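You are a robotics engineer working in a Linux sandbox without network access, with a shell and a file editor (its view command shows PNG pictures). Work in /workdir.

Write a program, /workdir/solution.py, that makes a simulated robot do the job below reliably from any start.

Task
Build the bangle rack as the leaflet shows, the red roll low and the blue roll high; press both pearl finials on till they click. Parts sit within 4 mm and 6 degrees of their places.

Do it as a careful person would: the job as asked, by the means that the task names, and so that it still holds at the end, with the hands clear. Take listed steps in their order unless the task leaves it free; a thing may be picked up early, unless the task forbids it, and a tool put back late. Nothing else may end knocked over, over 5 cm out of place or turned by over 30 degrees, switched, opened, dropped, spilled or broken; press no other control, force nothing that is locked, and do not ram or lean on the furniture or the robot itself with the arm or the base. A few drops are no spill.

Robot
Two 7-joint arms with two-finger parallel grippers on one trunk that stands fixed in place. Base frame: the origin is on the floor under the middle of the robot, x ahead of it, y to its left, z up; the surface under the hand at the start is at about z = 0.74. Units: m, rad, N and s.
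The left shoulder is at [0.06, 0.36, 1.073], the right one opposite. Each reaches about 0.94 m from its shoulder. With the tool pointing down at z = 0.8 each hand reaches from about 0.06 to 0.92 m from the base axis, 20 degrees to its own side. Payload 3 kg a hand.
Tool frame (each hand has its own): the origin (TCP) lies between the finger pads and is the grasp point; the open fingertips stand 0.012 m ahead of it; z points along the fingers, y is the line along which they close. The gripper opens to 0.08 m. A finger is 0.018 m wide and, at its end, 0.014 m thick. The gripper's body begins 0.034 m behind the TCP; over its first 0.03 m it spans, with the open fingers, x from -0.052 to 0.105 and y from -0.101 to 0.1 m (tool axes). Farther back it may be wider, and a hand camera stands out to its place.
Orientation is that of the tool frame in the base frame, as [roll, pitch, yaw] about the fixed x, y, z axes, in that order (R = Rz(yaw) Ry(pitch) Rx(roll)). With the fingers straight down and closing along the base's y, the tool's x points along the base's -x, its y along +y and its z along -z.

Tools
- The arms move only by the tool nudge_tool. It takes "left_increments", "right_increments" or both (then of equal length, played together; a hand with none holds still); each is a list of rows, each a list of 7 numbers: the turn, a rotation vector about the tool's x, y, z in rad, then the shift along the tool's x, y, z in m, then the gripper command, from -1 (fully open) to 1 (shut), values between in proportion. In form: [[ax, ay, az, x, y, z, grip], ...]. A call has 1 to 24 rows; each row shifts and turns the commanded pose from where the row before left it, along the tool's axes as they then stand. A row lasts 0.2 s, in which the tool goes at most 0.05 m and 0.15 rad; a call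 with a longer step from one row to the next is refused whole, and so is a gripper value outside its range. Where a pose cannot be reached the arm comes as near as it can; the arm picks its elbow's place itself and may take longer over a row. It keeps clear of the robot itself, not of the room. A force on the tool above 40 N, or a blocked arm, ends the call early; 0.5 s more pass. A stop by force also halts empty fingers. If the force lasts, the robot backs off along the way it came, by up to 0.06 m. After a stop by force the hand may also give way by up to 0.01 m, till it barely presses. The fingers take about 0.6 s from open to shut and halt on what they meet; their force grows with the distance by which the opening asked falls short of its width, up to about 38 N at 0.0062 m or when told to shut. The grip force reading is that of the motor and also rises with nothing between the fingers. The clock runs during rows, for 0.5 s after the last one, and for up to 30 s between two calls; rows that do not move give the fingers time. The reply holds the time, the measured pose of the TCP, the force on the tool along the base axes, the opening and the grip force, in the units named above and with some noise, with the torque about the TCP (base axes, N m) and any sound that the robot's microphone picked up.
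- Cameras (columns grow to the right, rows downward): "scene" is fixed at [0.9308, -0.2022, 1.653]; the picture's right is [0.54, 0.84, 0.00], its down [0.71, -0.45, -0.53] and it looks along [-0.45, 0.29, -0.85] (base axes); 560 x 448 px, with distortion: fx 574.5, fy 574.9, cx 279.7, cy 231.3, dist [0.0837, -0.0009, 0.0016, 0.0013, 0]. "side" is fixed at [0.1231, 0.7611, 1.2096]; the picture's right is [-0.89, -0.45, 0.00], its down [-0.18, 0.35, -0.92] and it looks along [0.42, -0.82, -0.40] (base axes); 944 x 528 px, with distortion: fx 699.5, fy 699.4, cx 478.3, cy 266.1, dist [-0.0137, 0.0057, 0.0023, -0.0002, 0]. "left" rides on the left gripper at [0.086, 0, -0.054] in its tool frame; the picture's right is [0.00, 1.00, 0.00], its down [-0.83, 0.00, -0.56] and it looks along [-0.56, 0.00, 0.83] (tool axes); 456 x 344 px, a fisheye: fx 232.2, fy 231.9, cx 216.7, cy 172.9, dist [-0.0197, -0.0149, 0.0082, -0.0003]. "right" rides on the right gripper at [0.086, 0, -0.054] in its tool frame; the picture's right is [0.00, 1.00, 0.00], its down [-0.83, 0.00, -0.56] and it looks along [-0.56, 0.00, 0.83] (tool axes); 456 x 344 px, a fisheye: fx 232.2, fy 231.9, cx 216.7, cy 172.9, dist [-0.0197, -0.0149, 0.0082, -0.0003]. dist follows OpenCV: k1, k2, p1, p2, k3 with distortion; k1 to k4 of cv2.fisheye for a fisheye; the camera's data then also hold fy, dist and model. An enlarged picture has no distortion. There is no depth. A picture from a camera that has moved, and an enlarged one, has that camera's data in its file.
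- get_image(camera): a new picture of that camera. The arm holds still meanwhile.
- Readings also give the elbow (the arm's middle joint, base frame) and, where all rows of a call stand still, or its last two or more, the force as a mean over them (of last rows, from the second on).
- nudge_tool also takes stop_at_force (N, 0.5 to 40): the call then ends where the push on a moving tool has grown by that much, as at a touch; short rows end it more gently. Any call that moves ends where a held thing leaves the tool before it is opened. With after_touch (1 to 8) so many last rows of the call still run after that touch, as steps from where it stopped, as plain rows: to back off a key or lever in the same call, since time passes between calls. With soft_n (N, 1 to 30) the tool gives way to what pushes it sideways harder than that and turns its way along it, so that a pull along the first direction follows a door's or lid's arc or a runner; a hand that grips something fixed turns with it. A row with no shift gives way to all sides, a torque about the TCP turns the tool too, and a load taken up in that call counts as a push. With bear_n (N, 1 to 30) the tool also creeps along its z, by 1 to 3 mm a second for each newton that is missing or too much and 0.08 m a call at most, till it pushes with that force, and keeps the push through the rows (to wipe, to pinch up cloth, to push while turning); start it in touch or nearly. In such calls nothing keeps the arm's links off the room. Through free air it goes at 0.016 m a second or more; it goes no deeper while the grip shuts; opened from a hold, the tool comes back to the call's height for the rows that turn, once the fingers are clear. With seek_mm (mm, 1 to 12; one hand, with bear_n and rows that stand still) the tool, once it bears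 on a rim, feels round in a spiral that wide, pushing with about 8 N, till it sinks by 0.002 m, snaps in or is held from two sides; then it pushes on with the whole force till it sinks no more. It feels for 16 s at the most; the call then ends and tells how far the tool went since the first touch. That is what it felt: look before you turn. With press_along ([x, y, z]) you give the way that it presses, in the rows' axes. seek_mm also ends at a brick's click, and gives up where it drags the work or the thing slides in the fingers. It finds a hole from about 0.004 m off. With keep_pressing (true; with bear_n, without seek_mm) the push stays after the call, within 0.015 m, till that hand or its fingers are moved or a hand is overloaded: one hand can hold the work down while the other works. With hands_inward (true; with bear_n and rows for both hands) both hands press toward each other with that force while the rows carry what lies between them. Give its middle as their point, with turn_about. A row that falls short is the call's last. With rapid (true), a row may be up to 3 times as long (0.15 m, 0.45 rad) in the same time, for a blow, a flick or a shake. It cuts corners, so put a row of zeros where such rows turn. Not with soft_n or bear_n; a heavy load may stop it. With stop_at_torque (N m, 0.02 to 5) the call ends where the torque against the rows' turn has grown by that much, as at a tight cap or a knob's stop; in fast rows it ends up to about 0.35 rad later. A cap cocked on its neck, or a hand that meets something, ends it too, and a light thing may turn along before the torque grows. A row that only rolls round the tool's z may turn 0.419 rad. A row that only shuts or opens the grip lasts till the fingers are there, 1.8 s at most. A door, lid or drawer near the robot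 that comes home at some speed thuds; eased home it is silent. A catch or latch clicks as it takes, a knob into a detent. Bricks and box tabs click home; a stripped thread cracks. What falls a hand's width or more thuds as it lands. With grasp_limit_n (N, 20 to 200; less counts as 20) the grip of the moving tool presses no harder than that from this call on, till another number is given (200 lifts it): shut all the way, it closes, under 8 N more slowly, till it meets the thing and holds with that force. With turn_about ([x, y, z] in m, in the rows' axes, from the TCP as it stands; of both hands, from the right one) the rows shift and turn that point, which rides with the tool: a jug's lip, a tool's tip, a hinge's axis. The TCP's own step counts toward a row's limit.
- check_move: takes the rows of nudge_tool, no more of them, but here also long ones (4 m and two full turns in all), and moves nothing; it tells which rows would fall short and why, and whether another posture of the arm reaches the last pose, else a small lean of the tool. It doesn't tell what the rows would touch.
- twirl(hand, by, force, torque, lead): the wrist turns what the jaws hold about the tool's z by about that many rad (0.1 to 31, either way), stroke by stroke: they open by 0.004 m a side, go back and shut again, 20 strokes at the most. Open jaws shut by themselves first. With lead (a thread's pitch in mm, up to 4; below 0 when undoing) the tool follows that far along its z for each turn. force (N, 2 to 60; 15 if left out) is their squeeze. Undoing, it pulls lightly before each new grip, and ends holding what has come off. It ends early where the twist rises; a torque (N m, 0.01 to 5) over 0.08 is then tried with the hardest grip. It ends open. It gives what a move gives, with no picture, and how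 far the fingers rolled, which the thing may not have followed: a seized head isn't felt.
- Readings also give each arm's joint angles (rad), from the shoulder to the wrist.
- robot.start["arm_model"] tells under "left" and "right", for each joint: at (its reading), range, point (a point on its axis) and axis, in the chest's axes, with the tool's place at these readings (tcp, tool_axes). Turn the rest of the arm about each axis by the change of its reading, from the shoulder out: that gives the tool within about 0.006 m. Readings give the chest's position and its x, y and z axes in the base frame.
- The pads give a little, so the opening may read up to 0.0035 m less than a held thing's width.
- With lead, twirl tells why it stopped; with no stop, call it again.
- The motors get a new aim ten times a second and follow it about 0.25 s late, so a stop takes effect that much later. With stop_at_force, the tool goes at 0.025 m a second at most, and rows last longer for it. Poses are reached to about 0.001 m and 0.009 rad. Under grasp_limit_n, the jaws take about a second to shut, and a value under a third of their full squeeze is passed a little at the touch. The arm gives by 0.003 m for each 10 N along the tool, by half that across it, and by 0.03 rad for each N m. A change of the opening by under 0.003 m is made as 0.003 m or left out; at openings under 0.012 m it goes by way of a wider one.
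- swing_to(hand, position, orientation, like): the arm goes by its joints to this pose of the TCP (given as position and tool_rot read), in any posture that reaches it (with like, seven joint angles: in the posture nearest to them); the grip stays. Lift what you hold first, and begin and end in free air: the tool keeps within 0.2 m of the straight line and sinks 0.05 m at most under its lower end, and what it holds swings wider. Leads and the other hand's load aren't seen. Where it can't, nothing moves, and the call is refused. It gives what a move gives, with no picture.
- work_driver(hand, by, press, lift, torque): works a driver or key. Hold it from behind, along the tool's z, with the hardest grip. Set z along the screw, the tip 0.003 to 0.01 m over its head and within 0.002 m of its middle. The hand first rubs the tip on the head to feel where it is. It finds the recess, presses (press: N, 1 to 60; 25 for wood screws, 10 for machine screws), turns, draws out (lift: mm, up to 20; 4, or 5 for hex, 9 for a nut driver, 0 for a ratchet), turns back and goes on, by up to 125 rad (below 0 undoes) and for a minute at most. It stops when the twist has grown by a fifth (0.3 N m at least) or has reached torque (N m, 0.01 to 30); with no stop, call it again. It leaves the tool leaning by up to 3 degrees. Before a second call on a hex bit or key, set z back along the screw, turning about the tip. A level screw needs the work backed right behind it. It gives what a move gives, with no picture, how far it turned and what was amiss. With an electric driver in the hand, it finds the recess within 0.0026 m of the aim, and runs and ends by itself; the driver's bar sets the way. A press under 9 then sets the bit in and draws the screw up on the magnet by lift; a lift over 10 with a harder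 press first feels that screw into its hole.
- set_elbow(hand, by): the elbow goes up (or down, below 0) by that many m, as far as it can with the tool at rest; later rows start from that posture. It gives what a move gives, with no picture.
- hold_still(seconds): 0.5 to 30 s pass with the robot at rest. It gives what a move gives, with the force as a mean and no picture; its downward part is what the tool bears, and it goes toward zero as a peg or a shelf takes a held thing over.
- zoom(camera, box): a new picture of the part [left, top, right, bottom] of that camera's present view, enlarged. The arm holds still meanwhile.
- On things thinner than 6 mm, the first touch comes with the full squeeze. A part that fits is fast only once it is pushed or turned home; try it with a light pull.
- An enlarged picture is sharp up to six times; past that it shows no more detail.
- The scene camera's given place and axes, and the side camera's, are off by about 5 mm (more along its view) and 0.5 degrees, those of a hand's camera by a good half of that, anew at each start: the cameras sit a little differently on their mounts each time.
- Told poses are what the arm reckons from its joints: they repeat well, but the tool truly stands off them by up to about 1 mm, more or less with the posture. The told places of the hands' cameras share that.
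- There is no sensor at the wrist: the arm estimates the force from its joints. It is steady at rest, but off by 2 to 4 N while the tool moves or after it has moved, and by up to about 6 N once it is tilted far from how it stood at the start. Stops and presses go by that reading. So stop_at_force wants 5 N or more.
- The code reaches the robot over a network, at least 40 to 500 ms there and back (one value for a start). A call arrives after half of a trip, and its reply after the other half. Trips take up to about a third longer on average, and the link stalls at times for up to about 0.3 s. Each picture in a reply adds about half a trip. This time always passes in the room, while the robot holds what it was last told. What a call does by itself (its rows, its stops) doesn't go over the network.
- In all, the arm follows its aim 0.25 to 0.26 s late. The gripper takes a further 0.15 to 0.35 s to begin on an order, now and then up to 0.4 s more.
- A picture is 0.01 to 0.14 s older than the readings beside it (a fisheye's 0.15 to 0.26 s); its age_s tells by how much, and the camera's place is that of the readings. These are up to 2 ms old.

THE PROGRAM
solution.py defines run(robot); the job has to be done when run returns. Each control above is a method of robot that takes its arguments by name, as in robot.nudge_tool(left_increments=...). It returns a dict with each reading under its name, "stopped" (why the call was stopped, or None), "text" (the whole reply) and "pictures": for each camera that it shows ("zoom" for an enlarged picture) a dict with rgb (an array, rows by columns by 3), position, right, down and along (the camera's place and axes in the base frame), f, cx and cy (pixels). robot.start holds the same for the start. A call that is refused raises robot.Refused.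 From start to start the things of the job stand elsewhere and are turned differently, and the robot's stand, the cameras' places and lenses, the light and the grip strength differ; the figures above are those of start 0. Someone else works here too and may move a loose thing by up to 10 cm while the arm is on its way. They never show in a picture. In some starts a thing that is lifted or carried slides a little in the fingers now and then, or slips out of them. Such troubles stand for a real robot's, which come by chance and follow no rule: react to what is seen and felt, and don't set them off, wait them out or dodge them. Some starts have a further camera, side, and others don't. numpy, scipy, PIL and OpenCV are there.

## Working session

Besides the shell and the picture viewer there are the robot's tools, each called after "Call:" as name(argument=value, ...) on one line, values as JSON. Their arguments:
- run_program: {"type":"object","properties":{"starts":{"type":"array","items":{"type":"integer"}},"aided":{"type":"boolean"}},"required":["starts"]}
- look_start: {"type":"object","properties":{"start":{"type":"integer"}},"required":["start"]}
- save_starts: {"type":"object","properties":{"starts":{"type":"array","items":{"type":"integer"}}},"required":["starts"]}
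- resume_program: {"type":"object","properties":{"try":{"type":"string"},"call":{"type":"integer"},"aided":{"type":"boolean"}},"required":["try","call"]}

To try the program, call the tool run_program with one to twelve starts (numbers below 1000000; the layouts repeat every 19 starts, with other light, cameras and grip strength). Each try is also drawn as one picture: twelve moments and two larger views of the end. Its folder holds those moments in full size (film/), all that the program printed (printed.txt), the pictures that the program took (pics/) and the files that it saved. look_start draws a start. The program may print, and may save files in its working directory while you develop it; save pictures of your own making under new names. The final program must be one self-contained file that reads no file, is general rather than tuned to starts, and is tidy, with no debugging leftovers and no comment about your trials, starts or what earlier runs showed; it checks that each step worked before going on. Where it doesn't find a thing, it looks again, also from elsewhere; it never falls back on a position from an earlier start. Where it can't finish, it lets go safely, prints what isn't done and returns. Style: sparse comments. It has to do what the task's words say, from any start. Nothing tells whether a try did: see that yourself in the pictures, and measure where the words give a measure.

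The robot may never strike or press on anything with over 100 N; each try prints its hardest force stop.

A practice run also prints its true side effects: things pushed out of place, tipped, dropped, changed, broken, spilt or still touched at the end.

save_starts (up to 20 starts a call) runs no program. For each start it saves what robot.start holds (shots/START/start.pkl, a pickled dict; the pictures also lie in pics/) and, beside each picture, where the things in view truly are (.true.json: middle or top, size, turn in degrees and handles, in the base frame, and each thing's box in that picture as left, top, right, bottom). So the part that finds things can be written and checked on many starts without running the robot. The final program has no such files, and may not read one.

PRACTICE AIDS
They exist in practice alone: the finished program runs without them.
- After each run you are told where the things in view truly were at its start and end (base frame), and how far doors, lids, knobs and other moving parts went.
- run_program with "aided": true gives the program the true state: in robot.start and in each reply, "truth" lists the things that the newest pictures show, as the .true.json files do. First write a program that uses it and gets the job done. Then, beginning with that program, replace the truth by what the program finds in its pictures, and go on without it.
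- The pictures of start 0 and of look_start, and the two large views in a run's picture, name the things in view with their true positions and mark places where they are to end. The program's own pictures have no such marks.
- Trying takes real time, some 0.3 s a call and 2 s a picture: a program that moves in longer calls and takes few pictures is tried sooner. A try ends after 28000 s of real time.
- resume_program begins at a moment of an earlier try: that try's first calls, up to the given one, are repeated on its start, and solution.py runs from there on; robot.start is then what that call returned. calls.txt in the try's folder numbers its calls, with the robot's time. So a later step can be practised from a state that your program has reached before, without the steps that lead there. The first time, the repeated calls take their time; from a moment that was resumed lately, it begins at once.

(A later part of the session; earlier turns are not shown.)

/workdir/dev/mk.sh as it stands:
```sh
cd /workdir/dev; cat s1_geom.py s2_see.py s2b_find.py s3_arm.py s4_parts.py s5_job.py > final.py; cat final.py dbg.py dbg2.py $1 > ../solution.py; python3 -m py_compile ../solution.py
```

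```bash
cd /workdir/dev; cat s4_parts.py dbg.py dbg2.py lib.py ed.py
```

```text
# ---------------------------------------------------------------- the parts

YAWS = np.arange(24) * PI / 12
HOLDERS = [placed(0.04, 0.15 * s, 0, yaw) for s in (1, -1) for yaw in (0, PI)]


class Part:
    """goals: its poses in the rack; entry: how far it sinks in there; slack: how far off it may sit."""
    view_elevations, view_distance = [(0.9, 1.1)], 0.27
    hand_starts = [(0, 0, -slid * MM, 0, 0, 0) for slid in (0, 7, 14, 21, 28)]

    def __init__(self, name):
        self.name = name
        self.pose, self.last = None, np.zeros(3)
        self.done = False
        self.failed_grasps = []

    @property
    def boxes(self):
        return Boxes() if self.pose is None else self.shape.boxes.at(self.pose)

    @property
    def points(self):
        return apply(self.pose, self.shape.points)

    @property
    def middle(self):
        return self.points.mean(0)

    def lose(self):
        if self.pose is not None:
            self.last = self.middle
        self.pose, self.done = None, False

    def prepared(self, view):
        return view

    def view_cost(self, ray):
        return abs(ray @ self.pose[:3, 0]) ** 2

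    def follow(self, views, blockers, reach):
        """Corrects the pose from pictures; tells whether the part is about where it was thought to be."""
        fit = fit_part([self.prepared(v) for v in views], self.shape, self.pose, self.sigma, reach, blockers,
                       self.shape.points.mean(0))
        self.share = fit.share
        if fit.share < 0.55 or fit.count < 20:
            return False
        self.pose = fit.pose
        return True

    def in_hand(self, view, tool, blockers):
        """Corrects the pose of the held part, which may have slid in the fingers."""
        view, pivot = self.prepared(view), apply(inv(self.pose), tool[:3, 3])
        fits = [fit_part([view], self.shape, self.pose, self.hand_sigma, 3 * MM, blockers, pivot, start)
                for start in self.hand_starts]
        fit = max(fits, key=lambda f: f.share - 2 * norm(f.x[:3]))
        self.share = fit.share
        if fit.share > 0.5:
            self.pose = fit.pose
        return fit.share > 0.5

    def resting_places(self):
        """(cost, pose) for putting it down beside the rack."""
        return [(0, T) for T in self.rests]

    def off(self, goals):
        """How far the part's far points are from the nearest of these poses."""
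        return min(norm(apply(T, self.shape.points) - self.points, axis=1).max() for T in goals)


class End(Part):
    shape, thickness, opening, entry, slack = END, 8 * MM, 0.03, TAB, 6 * MM
    sigma = [0.005, 0.003, 0.002, 0.03, 0.02, 0.02]
    hand_sigma = [0.004, 0.001, 0.012, 0.005, 0.04, 0.005]

    def __init__(self, name, side):
        super().__init__(name)
        self.side = side
        self.goals = [placed(0, SLOT_Y * side, SEAT)]
        self.rests = HOLDERS

    def grasps(self):
        return [(cost, self.pose @ hand_pose((x, 0, 0.111)), self.opening) for cost, x in ((0, 0.024), (0.5, 0.012))]


class Rail(Part):
    shape, thickness, opening, entry, slack = RAIL, 4 * MM, 0.02, 2 * RAIL_NOTCH, 4 * MM
    sigma = [0.005, 0.003, 0.002, 0.04, 0.01, 0.02]
    hand_sigma = [0.001, 0.001, 0.01, 0.005, 0.04, 0.005]
    hand_starts = Part.hand_starts[:4]
    goals = [placed(0, 0, SEAT + RAIL_FLOOR - RAIL_NOTCH, yaw) for yaw in (-PI / 2, PI / 2)]
    rests = [placed(-0.11, 0, 0, yaw) for yaw in (-PI / 2, PI / 2)]

    def grasps(self):
        return [(30 * z + 20 * abs(x - 0.012), self.pose @ hand_pose((0, 0, z), yaw) @ pose((x, 0, 0)), self.opening)
                for z in (0.016, 0.019, 0.022) for x in (0.012, 0, -0.012) for yaw in (0, PI)]


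class BangleRoll(Part):
    shape, thickness, opening, entry, slack = ROLL, 2 * ROLL_R, 0.04, 22 * MM, 4.5 * MM
    sigma = [0.01, 0.01, 0.004, 1e-6, 0.08, 0.1]
    hand_sigma = [0.005, 0.001, 0.004, 1e-6, 0.06, 0.01]
    hand_starts = [(0, 0, -slid * MM, 0, pitch, 0) for slid in (0, 6) for pitch in (0, 0.1, -0.1)]
    spins = [pose(r=(0, 0, yaw)) @ pose(r=(spin, 0, 0)) for yaw in (0, PI) for spin in np.radians(np.arange(-80, 81, 5))]

    def __init__(self, colour):
        super().__init__(colour + ' roll')
        self.colour = colour
        x, floor = ROLL_NOTCH[colour]
        self.goals = [placed(x, 0, SEAT + floor + AXLE_R, PI / 2) @ spin for spin in self.spins]
        places = [placed(x, s * y, z) for s in (1, -1) for x, y, z in
                  ((0.02, 0.235, 0.017), (-0.02, 0.195, ROLL_R), (0, 0.33, TABLE + ROLL_R), (0, 0.41, TABLE + ROLL_R))]
        self.rests = [T @ spin for T in places for spin in self.spins[::2]]

    def prepared(self, view):
        return flattened(view, self.colour)

    def off(self, goals):
        tips = np.array([[AXLE_HALF, 0, 0], [-AXLE_HALF, 0, 0]])
        return min(norm(apply(T, tips) - apply(self.pose, tips), axis=1).max() for T in goals)

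    def grasps(self):
        along = self.pose[:3, 0]
        across = unit(np.cross([0, 0, 1], along))
        self.pose = frame([along, across, np.cross(along, across)], self.pose[:3, 3])
        return [(25 * abs(x) + abs(lean) + 80 * back + 30 * (0.05 - opening),
                 self.pose @ hand_pose((x, 0, 0), yaw, (lean, 0)) @ pose((0, 0, MM - back)), opening)
                for x in np.arange(-0.048, 0.049, 0.012) for yaw in (0, PI) for lean in np.arange(-0.6, 0.61, 0.2)
                for back in (0, 0.004, 0.008) for opening in (0.05, 0.038)]


class Finial(Part):
    """It stands on its flat, or lies still with its hole at one of a few tilts."""
    shape, thickness, opening, entry, slack = PEARL, 2 * PEARL_R, 0.03, 8 * MM, 3 * MM
    view_elevations, view_distance = [(1.5, 1.3, 1.1), (0.8, 0.62, 1.0)], 0.22
    steady_tilts = np.radians([78, 120, 143, 180])

    def __init__(self):
        super().__init__('finial')
        self.goals = []

    @property
    def tilt(self):
        return np.arccos(np.clip(self.pose[2, 2], -1, 1))

    def lay(self, middle, hole=(0, 0, -1)):
        tilt = np.arccos(-hole[2])
        steady = self.steady_tilts[np.abs(self.steady_tilts - tilt).argmin()]
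        tilt = steady if abs(steady - tilt) < 0.2 else tilt
        self.pose = placed(*middle, np.arctan2(hole[1], hole[0])) @ pose(r=(0, -tilt, 0))

    def view_cost(self, ray):
        return 0

    def sight(self, view, blockers, reach):
        fit = find_ball(view, self.middle, reach, blockers)
        self.share = fit.share
        in_range = abs(norm(fit.middle - view.place) / norm(self.middle - view.place) - 1) < 0.1
        return fit.middle if fit.score > 0.25 and fit.share > 0.55 and fit.count > 15 and in_range else None

    def follow(self, views, blockers, reach):
        middle = self.sight(views[-1], blockers, reach + 4 * MM)
        if middle is None:
            return False
        eye = views[-1].place
        shift = eye + (middle - eye) * (self.middle[2] - eye[2]) / (middle[2] - eye[2]) - self.middle
        self.pose = pose(shift) @ self.pose
        return norm(shift) < 3 * MM

    def in_hand(self, view, tool, blockers):
        about, sigma = frame(tool[:3, :3].T, self.middle), [0.003, 0.0004, 0.004, 1e-6, 1e-6, 1e-6]
        fits = [fit_group([view], [(PEARL, self.pose)], about, sigma, 1.5 * MM, blockers, (0, 0, z * MM, 0, 0, 0))
                for z in (0, 2.5, -2.5, 5, -5, 7.5)]
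        fit = max(fits, key=lambda f: f.share - 20 * norm(f.x[:3]))
        self.share = fit.share
        if fit.share > 0.5:
            self.pose = fit.motion @ self.pose
        return fit.share > 0.5

    def off(self, goals):
        return min(norm(T[:3, 3] - self.middle) for T in goals)

    def grasps(self):
        if self.tilt > 0.3:
            way = np.arctan2(-self.pose[1, 2], -self.pose[0, 2]) if self.tilt < 3.1 else YAWS
            return (self.grasps_at(np.append(way, way + PI), np.radians([0, -12, 12, -23, 23, 33, 42]), 0.5)
                    + [(cost + 1, T, w) for cost, T, w in self.grasps_at(YAWS, (0, 0.25, -0.25), 2)])
        return self.grasps_at(YAWS, (0, 0.17, -0.17, 0.35, -0.35), 2)

    def grasps_at(self, yaws, leans, lean_cost):
        height, out = min(self.middle[2] - surface_at(self.middle), PEARL_R), []
        for lean in leans:
            depth = min(TIP - (height - 1.3 * MM - 8 * MM * abs(np.sin(lean))) / np.cos(lean), 9 * MM)
            out += [(lean_cost * abs(lean) + 150 * abs(x) + 40 * (0.034 - opening),
                     hand_pose(self.middle, yaw, (0, lean)) @ pose((x, 0, -d)), opening)
                    for d in {depth, 8.5 * MM if self.tilt > 0.3 else depth}
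                    for yaw in yaws for x in (0, 0.003, -0.003) for opening in (0.034, 0.025)]
        return out

    def resting_places(self):
        """Near enough to upright to drop on its flat or, where there is room to turn it further, at a steady tilt."""
        table = [(x, s * y) for s in (1, -1) for x, y in ((-0.03, 0.35), (0.05, 0.39))]
        board = [(x, s * y) for s in (1, -1) for x, y in ((-0.06, 0.19), (-0.095, 0.225), (0.02, 0.235))]
        upright = [(4 * tilt ** 2, tilt) for tilt in np.radians([0, 11, 21] if self.tilt > 0.3 else [0])]
        steady = [(3 + 2 * tilt, tilt) for tilt in self.steady_tilts if tilt < self.tilt + 0.3]
        if self.tilt > 0.3 and not steady:
            steady = [(6, self.tilt)]
        return [(cost, placed(x, y, surface_at((x, y)) + min(PEARL_R, PEARL_FLAT + 4.2 * MM * tilt), yaw)
                 @ pose(r=(0, -tilt, 0)))
                for spots, tilts, yaws in ((table + board, upright, YAWS[::2]), (table, steady, (PI / 2, -PI / 2)))
                for x, y in spots for cost, tilt in tilts for yaw in yaws]


import pickle as _pickle, time as _time
LOG = []
def fmt(T):
    return '%s %s' % (np.round(T[:3, 3] * 1e3, 1), np.round(turn_of(T) * 1e3))
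class Spy:
    def __init__(self, robot):
        self._r = robot; self.start = robot.start; self.Refused = robot.Refused; self.n = 0; self.truth = robot.start.get('truth')
    def __getattr__(self, name):
        def f(**k):
            self.n += 1
            if self.n > 1100: raise RuntimeError('too many calls')
            r = getattr(self._r, name)(**k)
            if r.get('truth'): self.truth = r['truth']
            if name not in ('zoom', 'get_image', 'check_move'):
                known = ('t:', 'left_', 'right_', 'chest', 'stops so far', 'left joints allow', 'right joints allow')
                extra = [l for l in r['text'].split('\n') if not l.startswith(known)]
                if extra and not (len(extra) == 1 and 'as much as was asked' in extra[0]): note('   #%d' % self.n, name, [e.replace("the force on the tool changed by as much as was asked; the commanded pose now lies on the row's line, as far along as the tool got", 'TOUCH') for e in extra])
            return r
        return f
_picture = Rig.picture
def _logged(self, eye, box=None):
    v = _picture(self, eye, box)
    LOG.append(dict(n=getattr(self.robot, 'n', 0), cam=eye.name, picture=v.picture, told=v.told, board=eye.board.copy(), mount=eye.mount.copy(), hands=(v.hands.frames, v.hands.halves),
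                    arms={a.name: (a.tool, a.width, a.camera_in_tool, a.eye.board.copy(), a.eye.mount.copy()) for a in self.arms}, truth=getattr(self.robot, 'truth', None)))
    return v
Rig.picture = _logged
def save_log():
    _pickle.dump(LOG, open('log.pkl', 'wb'))
_out = []
def note(*a):
    _out.append(' '.join(str(x) for x in a))
def save_notes():
    open('notes.txt', 'w').write('\n'.join(_out) + '\n')
import traceback as _tb
_J = {}
def _truth_err(part):
    job = _J['job']; tr = job.rig.robot.truth
    if not tr or part.pose is None or 'P' not in _J: return ''
    key = {End: 'rack end', Rail: 'tie rail', BangleRoll: 'bangle roll', Finial: 'pearl finial'}[type(part)]
    c = apply(part.pose, {End: (0.005, 0, 0.0705), Rail: (0, 0, 0.014)}.get(type(part), (0, 0, 0)))
    ts = [(np.array(t['centre']) - _J['P'], t) for t in tr if t['name'] == key]
    if not ts: return 'est %s no truth' % np.round(c * 1e3, 1)
    p, t = min(ts, key=lambda x: norm(x[0] - c))
    return 'est %s err %s yaw %s tilt %s' % (np.round(c * 1e3, 1), np.round((c - p) * 1e3, 1), t['yaw'], t['tilt'])
def _wrap(cls, name, after):
    f = getattr(cls, name)
    def g(self, *a, **k):
        t0 = _time.process_time()
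        r = f(self, *a, **k)
        s = after(self, r, *a)
        dt = _time.process_time() - t0
        if s is not None: note('#%d t%.0f %s %s%s' % (_J['job'].rig.robot.n, _J['job'].rig.state['t'], name, s, ' cpu%.1f' % dt if dt > 1.5 else ''))
        return r
    setattr(cls, name, g)
def _p(part): return '%s L%d sh %.2f %s' % (part.name, len(LOG) - 1, getattr(part, 'share', -1), _truth_err(part)) if 'job' in _J else None
def _plan(p): return None if p is None else '%s c%.2f hand %s w%.3f to %s t%.0f' % (p.arm.name, p.cost, np.round(p.arm.coordinates(p.hand) * [1e3, 1e3, 1e3, 1, 1, 1], 1), p.opening, np.round(p.goal[:2, 3] * 1e3), np.degrees(np.arccos(p.goal[2, 2].clip(-1, 1))))
def _hold(job):
    a, part = job.held
    return '%s tool %s F %s w %.4f grip %s' % (_p(part), np.round(a.tool[:3, 3] * 1e3, 1), a.force, a.width, np.round(job.grip[:3, 3] * 1e3, 1))
_wrap(Job, 'spot', lambda s, r, part, *a: '%s %s' % (r, _p(part)))
_wrap(Job, 'study', lambda s, r, part: None if isinstance(part, Finial) else '%s %s off %.1f' % (r, _p(part), part.off(part.goals) * 1e3))
_wrap(Job, 'study_finial', lambda s, r, part: '%s %s hole %s' % (r, _p(part), None if part.pose is None else np.round(np.degrees(part.tilt))))
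_take = Job.take
def _take2(self, part, plan):
    note('#%d take %s %s' % (self.rig.robot.n, part.name, _plan(plan))); return _take(self, part, plan)
Job.take = _take2
_wrap(Job, 'clear_ahead', lambda s, r: '')
_wrap(Job, 'check_hold', lambda s, r: _hold(s))
_wrap(Arm, 'touch', lambda s, r, *a: '%s tool %s F %s' % (r, np.round(s.tool[:3, 3] * 1e3, 1), s.force))
_wrap(Job, 'seen_goal', lambda s, r, goal: 'L%d sh %.2f shift %s' % (len(LOG) - 1, s.share, np.round((r[:3, 3] - goal[:3, 3]) * 1e3, 1)))
_wrap(Job, 'recover', lambda s, r: '')
_wrap(Arm, 'calibrate', lambda s, r: '%s sh %.2f board %s' % (s.name, r.share, fmt(pose(-_J.get('P', np.zeros(3))) @ s.eye.board)))
_wrap(Arm, 'seek', lambda s, r, *a: 'tool %s' % np.round(s.tool[:3, 3] * 1e3, 1))
_fh = find_hole
def find_hole(sg, b):
    r = _fh(sg, b); p, miss = meeting(sg)
    note('      hole n%d tilt %.0f dark %.3f h %.1f miss %.1f' % (len(sg), np.degrees(np.arccos(-r[0][2])), r[1], (p[2] - surface_at(p)) * 1e3, miss * 1e3)); return r
_init = Job.__init__
def _init2(self, robot):
    _init(self, robot); _J['job'] = self
    for t in robot.truth or []:
        if t['name'] == 'rack plinth': _J['P'] = np.array(t['centre']) - [0, 0, 0.011]
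Job.__init__ = _init2
_pic2 = Rig.picture
def _pic3(self, eye, box=None):
    v = _pic2(self, eye, box)
    job = _J['job']
    LOG[-1].update(parts=[(p.name, None if p.pose is None else p.pose.copy()) for p in job.parts], P=_J.get('P'), fixed=(job.fixed.frames, job.fixed.halves), held=job.held and job.parts.index(job.held[1]), grip=getattr(job, 'grip', None))
    note_elbow(self)
    return v
Rig.picture = _pic3
def note_elbow(rig):
    for a in rig.arms:
        e = a.read('elbow')
        if abs(e[1]) > 0.53: note('ELBOW', a.name, e, a.read('joint angles'))
_print = print
_said = []
def print(*a): note('>>', *a); _said.append(' '.join(str(x) for x in a))
_run = run
def run(robot):
    np.set_printoptions(suppress=True, linewidth=200)
    try: _run(Spy(robot))
    except Exception: note(_tb.format_exc()); _print(_tb.format_exc()[-500:])
    finally:
        save_notes(); save_log()
        _print(' | '.join(s[:70] for s in _said if not s.startswith('done'))[-400:])
import pickle,json,time,glob,sys
for _f in ['/workdir/dev/'+n+'.py' for n in 's1_geom s2_see s2b_find s3_arm s4_parts s5_job'.split()]: exec(compile(open(_f).read(),_f,'exec'))
np.set_printoptions(suppress=True,linewidth=200)
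def fmt(T): return '%s %s' % (np.round(T[:3, 3] * 1e3, 1), np.round(turn_of(T) * 1e3))
def log_of(run): return pickle.load(open(glob.glob(f'/workdir/runs/{run}*/log.pkl')[0],'rb'))
def view_of(l,eye=None):
    if eye is None:
        eye=Eye(l['cam'],None); eye.board=l['board']; eye.mount=l['mount']
    v=View(eye,l['picture'],Boxes(*l['hands']),l.get('told'))
    return v
def sheet(ims,cols,name='/workdir/dev/v.png',size=None):
    ims=[np.clip(i,0,255).astype(np.uint8) for i in ims]
    if size: ims=[cv2.resize(i,(int(i.shape[1]*size/i.shape[0]),size),interpolation=cv2.INTER_AREA) for i in ims]
    h=max(i.shape[0] for i in ims); w=max(i.shape[1] for i in ims)
    ims=[np.pad(i,((0,h-i.shape[0]),(0,w-i.shape[1]),(0,0))) for i in ims]
    while len(ims)%cols: ims.append(ims[0]*0)
    cv2.imwrite(name,np.vstack([np.hstack(ims[i:i+cols]) for i in range(0,len(ims),cols)])[:,:,::-1])
def draw(v,items,up=1):
    im=cv2.resize(v.rgb.astype(np.uint8),None,fx=up,fy=up,interpolation=cv2.INTER_CUBIC)
    for sh,T in items:
        eye=apply(inv(T),v.place); P=sh.outline(eye)[0]; P=P[sh.visible(eye)]
        for q in v.project(apply(T,P)):
            if abs(q).max()<3000: cv2.circle(im,tuple(np.round(((q+0.5)*up-0.5)*16).astype(int)),16,(0,255,0),-1,cv2.LINE_AA,4)
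    return im
class FakeRobot:
    def __init__(s,n): s.start=pickle.load(open(f'/workdir/shots/{n}/start.pkl','rb'))
def truth_of(n): return json.load(open(glob.glob(f'/workdir/shots/{n}/**/*scene.true.json',recursive=True)[0]))
def load(run,s): return pickle.load(open(f'/workdir/runs/{run}_start{s}/log.pkl','rb'))
def sub(f,a,b,n=1):
    s=open(f).read(); assert s.count(a)>=1,(f,a); open(f,'w').write(s.replace(a,b) if n==0 else s.replace(a,b,n))
def between(f,a,b,new):
    s=open(f).read(); i=s.index(a); j=s.index(b,i) if b else len(s); open(f,'w').write(s[:i]+new+s[j:])
```

```bash
cd /workdir/dev; sed -n 1,330p s5_job.py
```

```text
# ---------------------------------------------------------------- planning

def tilt_of(T):
    return np.arccos(np.clip(-np.asarray(T)[..., 2, 2], -1, 1))


def way_out(hands):
    """Poses on the hand's way to and from these: back along the fingers, and straight up."""
    near = [raised(hands, up) @ pose((0, 0, -back)) for up, back in ((0.003, 0), (0, 0.012), (0, APPROACH))]
    return near + [raised(hands, up) for up in np.arange(0.02, HIGH, 0.04)]


def room_costs(hands, opening, obstacles):
    """A cost for how tight it is for the open hand to get to each pose and away; inf where it can't."""
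    body = gripper(opening)
    cost = np.where(body.clearance(hands, obstacles, 2 * MM) > -0.6 * MM, 0.0, np.inf)
    i = np.flatnonzero(cost == 0)
    gap = body.clearance(way_out(hands[i]), obstacles, 5 * MM).min(0)
    cost[i] = np.where(gap > 0.3 * MM, 3 * np.clip(1 - gap / (4 * MM), 0, 1) ** 1.5, np.inf)
    return cost


def tight_grasps(middle, obstacles, opening=0.024):
    """Grasps on a finial in a narrow place: for each yaw, the one with the most room that a random search finds."""
    random, span = np.random.default_rng(1), np.array([PI / 24, 0.2, 0.75, 5 * MM, 2.5 * MM])
    grasps = []
    for yaw in YAWS:
        best = np.zeros(5)
        for spread in (1, 0.5, 0.25, 0.1):
            tries = np.clip(best + spread * span * random.uniform(-1, 1, (50, 5)), -span, span)
            tries[0] = best
            hands = np.array([hand_pose(middle, yaw + t[0], t[1:3]) @ pose((t[3], 0, t[4] - 7.5 * MM)) for t in tries])
            gaps = gripper(opening).clearance([hands] + way_out(hands)[1:7:2], obstacles, 3 * MM).min(0)
            costs = 0.5 + np.abs(tries) @ [0, 3, 1, 150, 0] - 100 * tries[:, 4]
            k = np.argmin(costs - 1500 * gaps)
            best = tries[k]
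        grasps.append((costs[k], hands[k], opening))
    return grasps


def way_round(a, b):
    """Places to pass with a finial, so that it would not fall into the rack."""
    front = [np.array([-0.125, y]) for y in (0.14 * np.sign(a[1]), 0.14 * np.sign(b[1]))]
    beside = [np.array([b[0], 0.15 * np.sign(b[1])])] if b[2] > 0.1 else []
    for vias in (beside, front[1:] + beside, front + beside):
        corners = np.array([a[:2], *vias, beside[0] if beside else b[:2]])
        line = np.concatenate([np.linspace(p, q, 20) for p, q in zip(corners, corners[1:])])
        if not (np.abs(line) < (0.075, 0.105)).all(1).any():
            return vias
    return beside


class Plan:
    def __init__(self, cost, arm, hand, opening, goal):
        self.cost, self.arm, self.hand, self.opening, self.goal = cost, arm, hand, opening, goal


def strain(arm, hand):
    """A cost for how awkward a pose is for the arm; inf where it is out of reach or too near the other arm."""
    q = arm.posture(hand)
    if q is None or arm.posture(raised(hand, 0.06)) is None:
        return np.inf
    other = next(other for other in arm.rig.arms if other is not arm)
    apart = norm(arm.chain.spine(q)[:, None] - other.spine_at_rest, axis=2).min()
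    if apart < 0.25:
        return np.inf
    return (0.6 * max(0, arm.twist(hand) - 1.7) + 2 * max(0, 1.0 - q[3]) + max(0, 0.4 - q[5])
            + 6 * max(0, 0.37 - apart) + 2 * max(0, -hand[1, 3] * arm.side))


def open_grasps(part, grasps, obstacles):
    """Those of the (cost, hand's pose, opening) grasps that have room."""
    costs, hands, openings = [np.array(column) for column in zip(*grasps)]
    for opening in set(openings):
        costs[openings == opening] += room_costs(hands[openings == opening], opening, obstacles)
    for failed in part.failed_grasps:
        costs += 1.5 * (np.abs(hands - failed)[:, :3].max(1) < [0.3, 0.3, 0.3, 0.008]).all(1)
    return [grasp for grasp in zip(costs, hands, openings) if np.isfinite(grasp[0])]


def best_plan(arms, part, grasps, goals, obstacles):
    """The best way to move the part with one of the grasps to one of the (cost, pose) goals, or None."""
    if not (grasps and goals):
        return None
    costs, hands, openings = [np.array(column) for column in zip(*grasps)]
    extras, goals = [np.array(column) for column in zip(*goals)]
    moves = goals @ inv(part.pose)
    puts = moves[None] @ hands[:, None]
    turns = np.arccos(np.clip((np.trace(moves, axis1=1, axis2=2) - 2) / 2, -1, 1))
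    totals = costs[:, None] + extras + 0.5 * tilt_of(puts) + 0.15 * turns + norm(goals[:, :3, 3] - part.middle, axis=1)
    i, j = np.nonzero((tilt_of(puts) < 0.8) & (gripper(part.opening).lowest(puts) > TABLE - 0.6 * MM))
    order = np.argsort(totals[i, j])[:6000]
    best, bound, strains = None, np.inf, {}

    def known_strain(arm, T):
        key = arm.name, tuple(np.round(T[:3] * [8, 8, 8, 100]).ravel())
        if key not in strains:
            strains[key] = strain(arm, T)
        return strains[key]

    for first in range(0, len(order), 150):
        a, b = i[order[first:first + 150]], j[order[first:first + 150]]
        if totals[a[0], b[0]] >= bound:
            break
        for total, g, k in zip(totals[a, b] + room_costs(puts[a, b], part.opening, obstacles), a, b):
            for arm in arms:
                if total < bound and total + known_strain(arm, hands[g]) < bound:
                    cost = total + known_strain(arm, hands[g]) + known_strain(arm, puts[g, k])
                    if cost < bound:
                        best, bound = Plan(cost, arm, hands[g], openings[g], goals[k]), cost - 0.05
    return best


# ---------------------------------------------------------------- the job

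class Job:
    def __init__(self, robot):
        self.rig = Rig(robot)
        self.arms = self.rig.arms
        self.ends = [End('left end', 1), End('right end', -1)]
        self.rail = Rail('tie rail')
        self.rolls = [BangleRoll('red'), BangleRoll('blue')]
        self.finials = [Finial(), Finial()]
        self.parts = self.ends + [self.rail] + self.rolls + self.finials
        self.fixed = GROUND + BOARD.boxes + PLINTH.boxes + FIXTURES
        self.held, self.grip, self.overviews = None, None, []

    def obstacles(self, *without):
        return sum((part.boxes for part in self.parts if part not in without), self.fixed)

    # moving

    def use(self, arm):
        for other in self.arms:
            if other is not arm:
                other.park()
        return arm

    def free_way(self, arm, start, targets, body, obstacles, margin):
        poses = arm.path(start, targets, 0.012, 0.1)
        return body.clearance(poses, obstacles, margin * 1.01).min() >= margin

    def travel(self, arm, T):
        """The empty hand goes to a pose that is open from above."""
        self.use(arm)
        way = arm.coordinates(T) - arm.coordinates(arm.goal)
        short = norm(way[:2]) < 0.22 and abs(way[3]) < 1.2
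        if short and self.free_way(arm, arm.goal, [T], gripper(arm.width), self.obstacles(), 0.012):
            return arm.go(T)
        arm.rise()
        above = raised(T, max(0, HIGH - T[2, 3]))
        arm.swing(above)
        if above[2, 3] > T[2, 3]:
            arm.go(T)

    def carry(self, arm, part, T, vias):
        """The held part goes to a pose, no higher than it needs to with room for a slide in the fingers."""
        load = part.shape.boxes.at(inv(arm.tool) @ part.pose)
        body, obstacles = gripper(arm.width) + load, self.obstacles(part)
        at, poses = arm.goal, []
        for xy, lowest in [(xy, at[2, 3]) for xy in vias] + [(T[:2, 3], max(at[2, 3], T[2, 3]))]:
            to = pose((*(xy - T[:2, 3]), 0)) @ T
            lowest = max(lowest, at[2, 3])
            for z in np.arange(lowest, lowest + 0.3, 0.01):
                a, b = raised(at, z - at[2, 3]), raised(to, z - to[2, 3])
                if all(self.free_way(arm, raised(a, -sag), [raised(b, -sag)], boxes, obstacles, 4 * MM)
                       for boxes, sag in ((load, SAG), (body, 0))) and \
                        body.clearance([raised(b, up) for up in (0.03, 0.06, 0.1, 0.14)], obstacles).min() > 4 * MM:
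                    break
            poses += [a, b]
            at = b
        arm.go(*poses, T, step=0.025, turn=0.12)

    # looking

    def find_board(self):
        for arm in self.arms:
            arm.eye.board = placed(0, 0, BOARD_HEIGHT)
            arm.park()
        scene = self.rig.scene
        scene.board = placed(0, 0, BOARD_HEIGHT)
        view = self.rig.picture(scene)
        score, T = match_board(view, np.arange(0.3, 0.8, 0.004), np.arange(-0.3, 0.3, 0.004), np.radians(np.arange(-40, 41, 4)))
        if score < 0.5:
            raise Trouble('the work board is not in sight')
        for eye in [scene] + [arm.eye for arm in self.arms]:
            eye.board = eye.board @ T

    def go_to_look(self, arm, T):
        try:
            if self.use(arm).width < 0.075:
                arm.rise()
                arm.jaws(0.08)
            self.travel(arm, T)
        except OutOfReach:
            return False
        return True

    def overview(self, p):
        """A wide picture from high over a place, by the arm on that side."""
        ways = (1.45, -0.3), (1.3, -0.3), (1.3, -1.0), (1.15, -0.5), (1.0, -0.5), (1.45, -2.0)
        for arm, (elevation, yaw) in product(sorted(self.arms, key=lambda arm: -arm.side * p[1]), ways):
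            T = arm.viewpoint(np.array([p[0], p[1], 0]), yaw * arm.side, elevation, 0.33)
            T = raised(T, max(0, HIGH - T[2, 3]))
            if strain(arm, T) < 1 and self.go_to_look(arm, T):
                return arm.look()
        return None

    def calibrate(self, arm):
        self.use(arm).calibrate()
        views = [self.overview((x, y * arm.side)) for x, y in ((0.04, 0.07), (-0.03, 0.3))]
        self.overviews += [view for view in views if view]

    def survey(self):
        views = self.overviews
        for part in self.parts[:5]:
            self.spot(part, views)
        score, T = find_leaflet(views, self.obstacles())
        self.fixed += LEAFLET.at(T if score > 0.08 else placed(0.17, 0, TABLE))
        for part in self.parts:
            if part.pose is None:
                self.search(part, views)

    def spot(self, part, views):
        """A first pose for a part from wide pictures."""
        blockers = self.obstacles(part)
        if isinstance(part, Finial):
            for p in likely_spots(views, blockers)[:4]:
                part.pose = pose(p)
                if self.study(part):
                    return True
                part.pose = None
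            return False
        if isinstance(part, BangleRoll):
            patches = [(roll_patch(view, part.colour), view) for view in views]
            guesses = [(patch[1], [view]) for patch, view in patches if patch]
        else:
            places = part.goals[:1] + [T for T in part.rests if isinstance(part, Rail) or T[1, 3] * part.side > 0]
            guesses = [(T, views) for T in places]
        best = (0, None)
        for guess, seen in guesses:
            part.pose = guess
            if part.follow(seen, blockers, 6 * MM):
                near = max(view.scale(part.middle) * view.clear(part.points, blockers).mean() for view in seen)
                best = max(best, (part.share * near, part.pose), key=lambda b: b[0])
        part.pose = best[1]
        return part.pose is not None

    def search(self, part, views=()):
        """Looks for a part in the given pictures, then from over its last place and over all the table."""
        part.lose()
        if views and self.spot(part, views):
            return
        places = [(x, y) for x, side in ((0.1, 0.0), (-0.12, 0.12), (0.1, 0.22), (-0.05, 0.38), (0.15, 0.42))
                  for y in {side, -side}]
        for p in [part.last[:2]] + sorted(places, key=lambda p: norm(p - part.last[:2])):
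            view = self.overview(p)
            if view and self.spot(part, [view]):
                return
        raise Trouble('the %s is not to be found' % part.name)

    def viewpoints(self, part, rays):
        """(arm, pose, ray) for clear looks at the part from a new side, the best first."""
        obstacles, blockers, body = self.obstacles(), self.obstacles(part), gripper(0.08)
        points, middle, options = part.points[::max(1, len(part.points) // 40)], part.middle, []
        elevations = part.view_elevations[min(len(rays), len(part.view_elevations) - 1)]
        for arm, yaw, (rank, elevation) in product(self.arms, YAWS, enumerate(elevations)):
            T = arm.viewpoint(middle, yaw, elevation, part.view_distance)
            eye = arm.camera_at(T)[:3, 3]
            ray = unit(middle - eye)
            apart = min([norm(ray - other) for other in rays], default=2)
            hidden = blockers.hide(points + (eye - points) * 0.015, eye).mean()
            if apart > 0.3 and hidden < 0.4:
                cost = (3 * hidden + 0.5 * rank + part.view_cost(ray) + 2 * max(0, 0.85 - apart) + 0.5 * arm.parked
                        + 0.1 * arm.twist(T) + 0.5 * norm(T[:3, 3] - arm.goal[:3, 3]) + 4 * max(0, -arm.side * T[1, 3]))
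                options += [(cost + 0.3 * abs(aside), arm, yaw, elevation, aside, ray) for aside in (0, 0.6, -0.6)]
        for _, arm, yaw, elevation, aside, ray in sorted(options, key=lambda o: o[0]):
            T = arm.viewpoint(middle, yaw, elevation, part.view_distance, aside)
            column = [raised(T, up) for up in np.arange(0, max(0.01, HIGH - T[2, 3]), 0.04)]
            if body.clearance(column, obstacles).min() > 0.015 and max(strain(arm, T), strain(arm, column[-1])) < 0.7:
                yield arm, T, ray

    def close_look(self, part, rays):
        for arm, T, ray in islice(self.viewpoints(part, rays), 0, 24, 8):
            if self.go_to_look(arm, T):
                rays.append(ray)
                return arm.look(part.middle + (part.points - part.middle) * 1.1, 44)
        return None

    def study(self, part):
        """Close looks from several sides; tells whether the part is there."""
        if isinstance(part, Finial):
            return self.study_finial(part)
        views, rays = [], []
        while len(views) < 2:
            view = self.close_look(part, rays)
            if view is None:
                break
            views.append(view)
            if not part.follow(views, self.obstacles(part), 6 * MM if len(views) == 1 else 3 * MM):
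                return False
        return bool(views)

    def study_finial(self, part):
        """Finds its middle and the way its hole faces; from above, only a standing one is plain and round."""
        sightings, rays = [], []
        while len(rays) < 5:
            view = self.close_look(part, rays)
            if view is None:
                break
            middle = part.sight(view, self.obstacles(part), 16 * MM if len(sightings) < 2 else 7 * MM)
            if middle is None:
                if len(rays) > 2 * len(sightings):
                    return False
                continue
            sightings.append((view, middle))
            p, miss = meeting(sightings)
            if miss > 3 * MM:
                return False
            part.lay(p)
            if len(sightings) < 2:
                continue
            hole, plainness = find_hole(sightings, self.obstacles(part))
            if plainness > 0.4:
                part.lay(p, hole)
            from_above = any(unit(view.place - p)[2] > 0.95 for view, _ in sightings)
            if plainness > 0.7 or plainness < 0.4 and from_above:
                break
```

```bash
cd /workdir/dev; sed -n 331,620p s5_job.py; sh mk.sh
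```

```text
        return len(sightings) >= 2 and 4 * MM < part.middle[2] - surface_at(part.middle) < 0.035

    def locate(self, part):
        for _ in range(3):
            if part.pose is not None and self.study(part):
                return
            self.search(part)
        raise Trouble('the %s cannot be made out' % part.name)

    # handling

    def take(self, part, plan):
        arm, grip = plan.arm, inv(part.pose) @ plan.hand
        back = pose((0, 0, -APPROACH))
        part.failed_grasps.append(plan.hand)
        self.travel(arm, raised(plan.hand @ back, 0.015))
        arm.jaws(plan.opening)
        before = part.points
        view = arm.look(part.middle + (before - part.middle) * 1.1, 60)
        if not part.follow([view], self.obstacles(part), 4 * MM) or norm(part.points - before, axis=1).max() > 5 * MM:
            part.lose()
            raise Trouble('the %s is no longer where it lay' % part.name)
        hand = part.pose @ grip
        arm.go(hand @ back)
        if arm.move(hand, step=3 * MM, stop_at_force=7) and norm(arm.tool[:3, 3] - hand[:3, 3]) > 2.5 * MM:
            arm.go(hand @ back)
            raise Trouble('the fingers met something on the way to the %s' % part.name)
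        if not -4.5 * MM < arm.jaws(0) - part.thickness < 1.5 * MM:
            arm.jaws(plan.opening)
            arm.go(hand @ back)
            raise Trouble('the fingers did not close on the %s' % part.name)
        part.failed_grasps.pop()
        self.held, self.grip = (arm, part), inv(arm.tool) @ part.pose
        self.grip[1, 3] -= apply(inv(arm.tool), part.middle)[1]
        arm.go(raised(arm.goal, 0.03), step=0.015)
        self.check_hold()

    def check_hold(self):
        """Looks at the held part and brings its pose up to date."""
        arm, part = self.held
        part.pose = arm.tool @ self.grip
        if arm.width > part.thickness * 0.4:
            near = part.points[norm(part.points - arm.camera_at(arm.tool)[:3, 3], axis=1) < 0.125]
            view = arm.look(near, 90)
            part.pose = arm.tool @ self.grip
            if part.in_hand(view, arm.tool, self.obstacles(part)):
                self.grip = inv(arm.tool) @ part.pose
        if arm.width < part.thickness * 0.4:
            raise Trouble('the %s slipped out of the fingers' % part.name)

    def bring(self, goals, height):
        """Carries the held part over the best of the (cost, pose) goals and gives that pose."""
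        arm, part = self.held
        plan = best_plan([arm], part, [(0.0, arm.tool, part.opening)], goals, self.obstacles(part))
        if plan is None:
            raise Trouble('the %s cannot be put down as it is held' % part.name)
        vias = way_round(part.middle, plan.goal[:3, 3]) if isinstance(part, Finial) else []
        self.carry(arm, part, raised(plan.goal @ inv(self.grip), height), vias)
        return plan.goal

    def let_go(self):
        arm, part = self.held
        part.pose = arm.tool @ self.grip
        self.held = None
        arm.jaws(part.opening)
        arm.go(arm.goal @ pose((0, 0, -APPROACH)), step=0.015)

    def set_down(self):
        arm, part = self.held
        goal = self.bring(self.resting_places(part), 0.005 + (SAG if part.shape is not PEARL else 0.005))
        self.check_hold()
        arm.touch(raised(goal @ inv(self.grip), -0.002), 5)
        self.let_go()

    def seen_goal(self, goal):
        """The goal as this hand's camera finds it from the parts that make it."""
        arm, part = self.held
        ends = [end for end in self.ends if end.done and not isinstance(part, End)]
        if isinstance(part, Finial):
            ends = [end for end in ends if end.side * goal[1, 3] > 0]
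        things = [(END, end.goals[0]) for end in ends] or [(PLINTH, np.eye(4))]
        points = np.concatenate([apply(T, shape.points) for shape, T in things])
        near = points[norm(points - goal[:3, 3], axis=1) < (0.04 if isinstance(part, Finial) else 0.1)]
        view = arm.look(near, 90)
        blockers = sum((other.boxes for other in self.parts if other not in ends), Boxes())
        fit = fit_group([view], things, pose(goal[:3, 3]), [0.0015, 0.0015, 0.0006, 0.003, 0.003, 0.005], 2 * MM, blockers)
        self.share = fit.share
        return fit.motion @ goal if fit.share > 0.5 else goal

    def put_in(self, headroom):
        """Brings the held part to the rack and lowers it into its place, by feel if it keeps landing on the rim."""
        arm, part = self.held
        goal = self.bring([(0, T) for T in part.goals], part.entry + headroom)
        for by_feel in (False, False, True, True):
            self.check_hold()
            seen = self.seen_goal(goal)
            hand = seen @ inv(self.grip)
            arm.go(raised(hand, max(arm.goal[2, 3] - hand[2, 3], part.entry + 0.005)), raised(hand, part.entry + 0.005))
            self.rig.settle()
            arm.touch(raised(hand, -0.005), 8)
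            if by_feel and isinstance(part, (End, Finial)) and arm.tool[2, 3] > hand[2, 3] + 4 * MM:
                arm.seek(10, 3 * MM)
            self.check_hold()
            if part.middle[2] - apply(seen, part.shape.points)[:, 2].mean() < 4 * MM:
                return seen
            arm.go(raised(arm.tool, 0.012))
        raise Trouble('the %s does not go into its place' % part.name)

    def recover(self):
        """After a trouble: leaves nothing in the fingers and gets the hands up."""
        for arm in self.arms:
            if arm.astray():
                arm.lose_aim()
        if self.held:
            arm, part = self.held
            part.pose = arm.tool @ self.grip
            if arm.width > part.thickness * 0.4:
                try:
                    arm.go(raised(arm.goal, 0.02))
                    self.check_hold()
                    self.set_down()
                except Trouble:
                    if self.held and arm.width > part.thickness * 0.4:
                        arm.touch(raised(arm.tool, TABLE - arm.tool[2, 3]), 6)
            if self.held:
                self.held = None
                arm.jaws(part.opening)
            part.lose()
        for arm in self.arms:
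            arm.rise()

    def resting_places(self, part):
        """Free (cost, pose) places for the part beside the rack."""
        others = sum((other.boxes for other in self.parts if other is not part), Boxes())
        places = part.resting_places()
        gaps = part.shape.boxes.clearance(np.array([T for _, T in places]), others, 0.07)
        return [(cost + 20 * (0.07 - gap), T) for (cost, T), gap in zip(places, gaps) if gap > 0.015]

    def plan(self, part, goals, obstacles):
        grasps = open_grasps(part, part.grasps(), obstacles)
        plan = best_plan(self.arms, part, grasps, goals, obstacles)
        if isinstance(part, Finial) and (plan is None or plan.cost > 2.5 and part.tilt < 0.3):
            grasps += open_grasps(part, tight_grasps(part.middle, obstacles), obstacles)
            plan = best_plan(self.arms, part, grasps, goals, obstacles)
        return plan

    def plan_aside(self, part, built=()):
        """The plan to move the part to a free place, now or once some more parts are built in."""
        obstacles = sum((other.shape.boxes.at(other.goals[0]) for other in built), self.obstacles(part, *built))
        return self.plan(part, self.resting_places(part), obstacles)

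    def set_aside(self, part):
        plan = self.plan_aside(part)
        if plan is None:
            raise Trouble('there is no room to take the %s' % part.name)
        self.take(part, plan)
        self.set_down()

    def free_pegs(self):
        sides = [s for s in (1, -1) if not any(f.done and f.middle[1] * s > 0 for f in self.finials)]
        return [placed(PEG[0], s * SLOT_Y, SEAT + END_TOP + PEARL_FLAT, yaw) for s in sides for yaw in YAWS]

    def plan_build(self, part):
        if isinstance(part, Finial):
            part.goals = self.free_pegs()
        return self.plan(part, [(0, T) for T in part.goals], self.obstacles(part))

    def clear_ahead(self):
        """Moves loose parts out of places where the growing rack would shut them in."""
        for part in self.rolls + self.finials:
            steps = [other for other in self.parts[:min(self.parts.index(part), 5)] if not other.done]
            if part.done or part.pose is None or not steps:
                continue

            def cost_after(count):
                plan = self.plan_aside(part, steps[:count])
                return plan.cost if plan else np.inf

            now = cost_after(0)
            if now + 1 < cost_after(len(steps)) and all(now < cost_after(n) + 0.5 for n in range(1, len(steps))):
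                self.locate(part)
                self.set_aside(part)
                self.locate(part)

    def build(self, part):
        self.locate(part)
        if self.sits(part):
            return
        plan = self.plan_build(part)
        if plan is None:
            self.set_aside(part)
            self.locate(part)
            plan = self.plan_build(part)
        if plan is None:
            raise Trouble('there is no way to put in the %s' % part.name)
        self.take(part, plan)
        self.put_in(SAG)
        self.let_go()
        if not (self.study(part) and self.sits(part)):
            raise Trouble('the %s does not sit in its place' % part.name)

    def sits(self, part):
        part.done = part.off(part.goals) < part.slack
        return part.done

    def stand_up(self, part):
        """Takes the finial and puts it down turned, till it stands free on its flat; gives the plan to mount it."""
        for _ in range(6):
            self.locate(part)
            if part.tilt < 0.3 and self.obstacles(part).distance(part.middle[None] + [0, 0, 0.004])[0] > 10 * MM:
                plan = self.plan_build(part)
                if plan:
                    return plan
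            self.set_aside(part)
        raise Trouble('a finial does not stand on its flat')

    def mount(self, part):
        self.take(part, self.stand_up(part))
        arm = self.held[0]
        self.rig.sounds.clear()
        goal = self.put_in(0.014)
        if not self.clicked():
            arm.touch(raised(arm.goal, -0.012), 24)
        self.let_go()
        part.pose = goal
        if not part.follow([arm.look(part.points, 60)], self.obstacles(part), 3 * MM):
            part.lose()
            raise Trouble('the finial did not stay on its peg')
        for force in (25, 34):
            if not self.clicked():
                top = hand_pose(goal[:3, 3] + [0, 0, PEARL_R + TIP], arm.coordinates(arm.goal)[3])
                arm.go(raised(top, 0.012))
                arm.jaws(0)
                arm.touch(raised(top, -0.014), force)
                arm.go(raised(top, 0.012))
        part.done = True
        if not self.clicked():
            print('a finial is on its peg, but no click was heard')

    def clicked(self):
        return any(word in sound for sound in self.rig.sounds for word in ('snap', 'click'))

    def attempt(self, step, tries):
        for left in reversed(range(tries)):
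            try:
                return step()
            except Trouble as trouble:
                print('trouble:', trouble)
                self.recover()
                if not left:
                    raise

    def run(self):
        self.find_board()
        for arm in self.arms:
            self.attempt(lambda: self.calibrate(arm), 2)
        self.attempt(self.survey, 3)
        for part in self.parts:
            if isinstance(part, Finial):
                self.attempt(lambda: self.mount(part), 6)
            else:
                self.attempt(self.clear_ahead, 4)
                self.attempt(lambda: self.build(part), 6)
            print('done:', part.name)


def run(robot):
    job = Job(robot)
    try:
        job.run()
    except Trouble as trouble:
        print('stopped:', trouble)
    for arm in job.arms:
        try:
            arm.park()
        except Trouble as trouble:
            print('not parked:', trouble)
    missing = [part.name for part in job.parts if not part.done]
    print('not done: ' + ', '.join(missing) if missing else 'the rack is built')
```

Call:
run_program(starts=[2,11,1,12], aided=true)

```text
start 2: the program ran to its end; ended at 796 s after 499 calls; force stops 0; side effects: none; picture: runs/015_start2/film.png
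truly, at the start (base frame, m): rack end middle [0.533, 0.14, 0.822], turned -90.0 degrees; rack end middle [0.523, -0.16, 0.822], turned 90.0 degrees; tie rail middle [0.378, -0.01, 0.766], turned -90.0 degrees; bangle roll middle [0.553, 0.396, 0.755], turned -16.0 degrees; bangle roll middle [0.377, -0.235, 0.767], turned 56.0 degrees; pearl finial middle [0.323, 0.052, 0.748], turned -142.0 degrees; pearl finial middle [0.513, -0.304, 0.748], turned 60.0 degrees; rack plinth middle [0.488, -0.01, 0.763], turned -90.0 degrees; grey work board middle [0.488, -0.01, 0.755], turned -90.0 degrees; bangle rack leaflet middle [0.801, -0.042, 0.873], turned -97.0 degrees
truly, at the end (base frame, m): rack end middle [0.493, 0.065, 0.827], turned -90.0 degrees; rack end middle [0.493, -0.085, 0.826], turned -90.0 degrees; tie rail middle [0.489, -0.01, 0.855], turned -90.0 degrees; bangle roll middle [0.446, -0.011, 0.839], turned -90.0 degrees; bangle roll middle [0.53, -0.009, 0.879], turned 90.0 degrees; pearl finial middle [0.548, 0.065, 0.897], turned 162.0 degrees; pearl finial middle [0.548, -0.084, 0.897], turned 122.0 degrees
trouble: the left hand was stopped: stopped in row 17 (left hand): the | the rack is built

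start 11: the program ran to its end; ended at 696 s after 483 calls; force stops 0; side effects: none; picture: runs/015_start11/film.png
truly, at the start (base frame, m): rack end middle [0.533, 0.14, 0.822], turned -90.0 degrees; rack end middle [0.523, -0.16, 0.822], turned 90.0 degrees; tie rail middle [0.378, -0.01, 0.766], turned -90.0 degrees; bangle roll middle [0.555, 0.171, 0.767], turned 0.0 degrees; bangle roll middle [0.607, -0.02, 0.767], turned 87.0 degrees; pearl finial middle [0.491, 0.296, 0.748], turned 59.0 degrees; pearl finial middle [0.431, -0.184, 0.76], turned -152.0 degrees; rack plinth middle [0.488, -0.01, 0.763], turned -90.0 degrees; grey work board middle [0.488, -0.01, 0.755], turned -90.0 degrees; bangle rack leaflet middle [0.801, 0.027, 0.873], turned -84.0 degrees
truly, at the end (base frame, m): rack end middle [0.493, 0.065, 0.827], turned -90.0 degrees; rack end middle [0.493, -0.085, 0.826], turned -90.0 degrees; tie rail middle [0.489, -0.01, 0.855], turned -90.0 degrees; bangle roll middle [0.446, -0.01, 0.839], turned -90.0 degrees; bangle roll middle [0.53, -0.01, 0.879], turned 90.0 degrees; pearl finial middle [0.548, 0.064, 0.897], turned 17.0 degrees; pearl finial middle [0.548, -0.085, 0.897], turned -152.0 degrees
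trouble: the red roll is no longer where it lay | the rack is built

start 1: the program ran to its end; ended at 682 s after 410 calls; force stops 0; side effects: none; picture: runs/015_start1/film.png
truly, at the start (base frame, m): rack end middle [0.583, 0.19, 0.822], turned -90.0 degrees; rack end middle [0.573, -0.11, 0.822], turned 90.0 degrees; tie rail middle [0.428, 0.04, 0.766], turned -90.0 degrees; bangle roll middle [0.523, 0.307, 0.767], turned 7.0 degrees; bangle roll middle [0.528, -0.17, 0.767], turned -13.0 degrees; pearl finial middle [0.664, 0.236, 0.76], turned -129.0 degrees; pearl finial middle [0.36, 0.125, 0.749], turned 56.0 degrees; bangle rack leaflet middle [0.804, 0.103, 0.873], turned -88.0 degrees; rack plinth middle [0.538, 0.04, 0.763], turned -90.0 degrees; grey work board middle [0.538, 0.04, 0.755], turned -90.0 degrees
truly, at the end (base frame, m): rack end middle [0.543, 0.116, 0.826], turned -90.0 degrees; rack end middle [0.539, -0.022, 0.778], turned 81.0 degrees; tie rail middle [0.428, 0.04, 0.766], turned -90.0 degrees; bangle roll middle [0.522, 0.317, 0.767], turned 6.0 degrees; bangle roll middle [0.529, -0.162, 0.767], turned -13.0 degrees; pearl finial middle [0.664, 0.236, 0.76], turned -129.0 degrees; pearl finial middle [0.36, 0.125, 0.749], turned 56.0 degrees
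trouble: the right end slipped out of the fingers | trouble: the right end is not to be found | trouble: the right end is not to be found | trouble: the right end is not to be found | trouble: the right end is not to be found | trouble: the right end is not to be found | stopped: the right end is not to be found | not done: right end, tie rail, red roll, blue roll, finial, finial

start 12: the program ran to its end; ended at 780 s after 520 calls; force stops 0; side effects: none; picture: runs/015_start12/film.png
truly, at the start (base frame, m): rack end middle [0.483, 0.19, 0.822], turned -90.0 degrees; rack end middle [0.473, -0.11, 0.822], turned 90.0 degrees; tie rail middle [0.328, 0.04, 0.766], turned -90.0 degrees; bangle roll middle [0.476, 0.242, 0.767], turned -175.0 degrees; bangle roll middle [0.485, -0.149, 0.767], turned 169.0 degrees; pearl finial middle [0.541, 0.077, 0.76], turned 31.0 degrees; pearl finial middle [0.244, -0.124, 0.748], turned 98.0 degrees; bangle rack leaflet middle [0.714, -0.011, 0.873], turned -84.0 degrees; rack plinth middle [0.438, 0.04, 0.763], turned -90.0 degrees; grey work board middle [0.438, 0.04, 0.755], turned -90.0 degrees
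truly, at the end (base frame, m): rack end middle [0.443, 0.115, 0.827], turned -90.0 degrees; rack end middle [0.443, -0.035, 0.826], turned -90.0 degrees; tie rail middle [0.438, 0.04, 0.855], turned -90.0 degrees; bangle roll middle [0.396, 0.04, 0.839], turned 90.0 degrees; bangle roll middle [0.481, 0.038, 0.879], turned 90.0 degrees; pearl finial middle [0.527, 0.04, 0.76], turned 25.0 degrees; pearl finial middle [0.244, -0.124, 0.748], turned 98.0 degrees
trouble: the finial is no longer where it lay | trouble: the blue roll does not sit in its place | trouble: the blue roll is not to be found | trouble: the blue roll is not to be found | trouble: the blue roll is not to be found | trouble: the blue roll is not to be found | trouble: the blue roll is not to be found | stopped: the blue roll is not to be found | not done: blue roll, finial, finial
```

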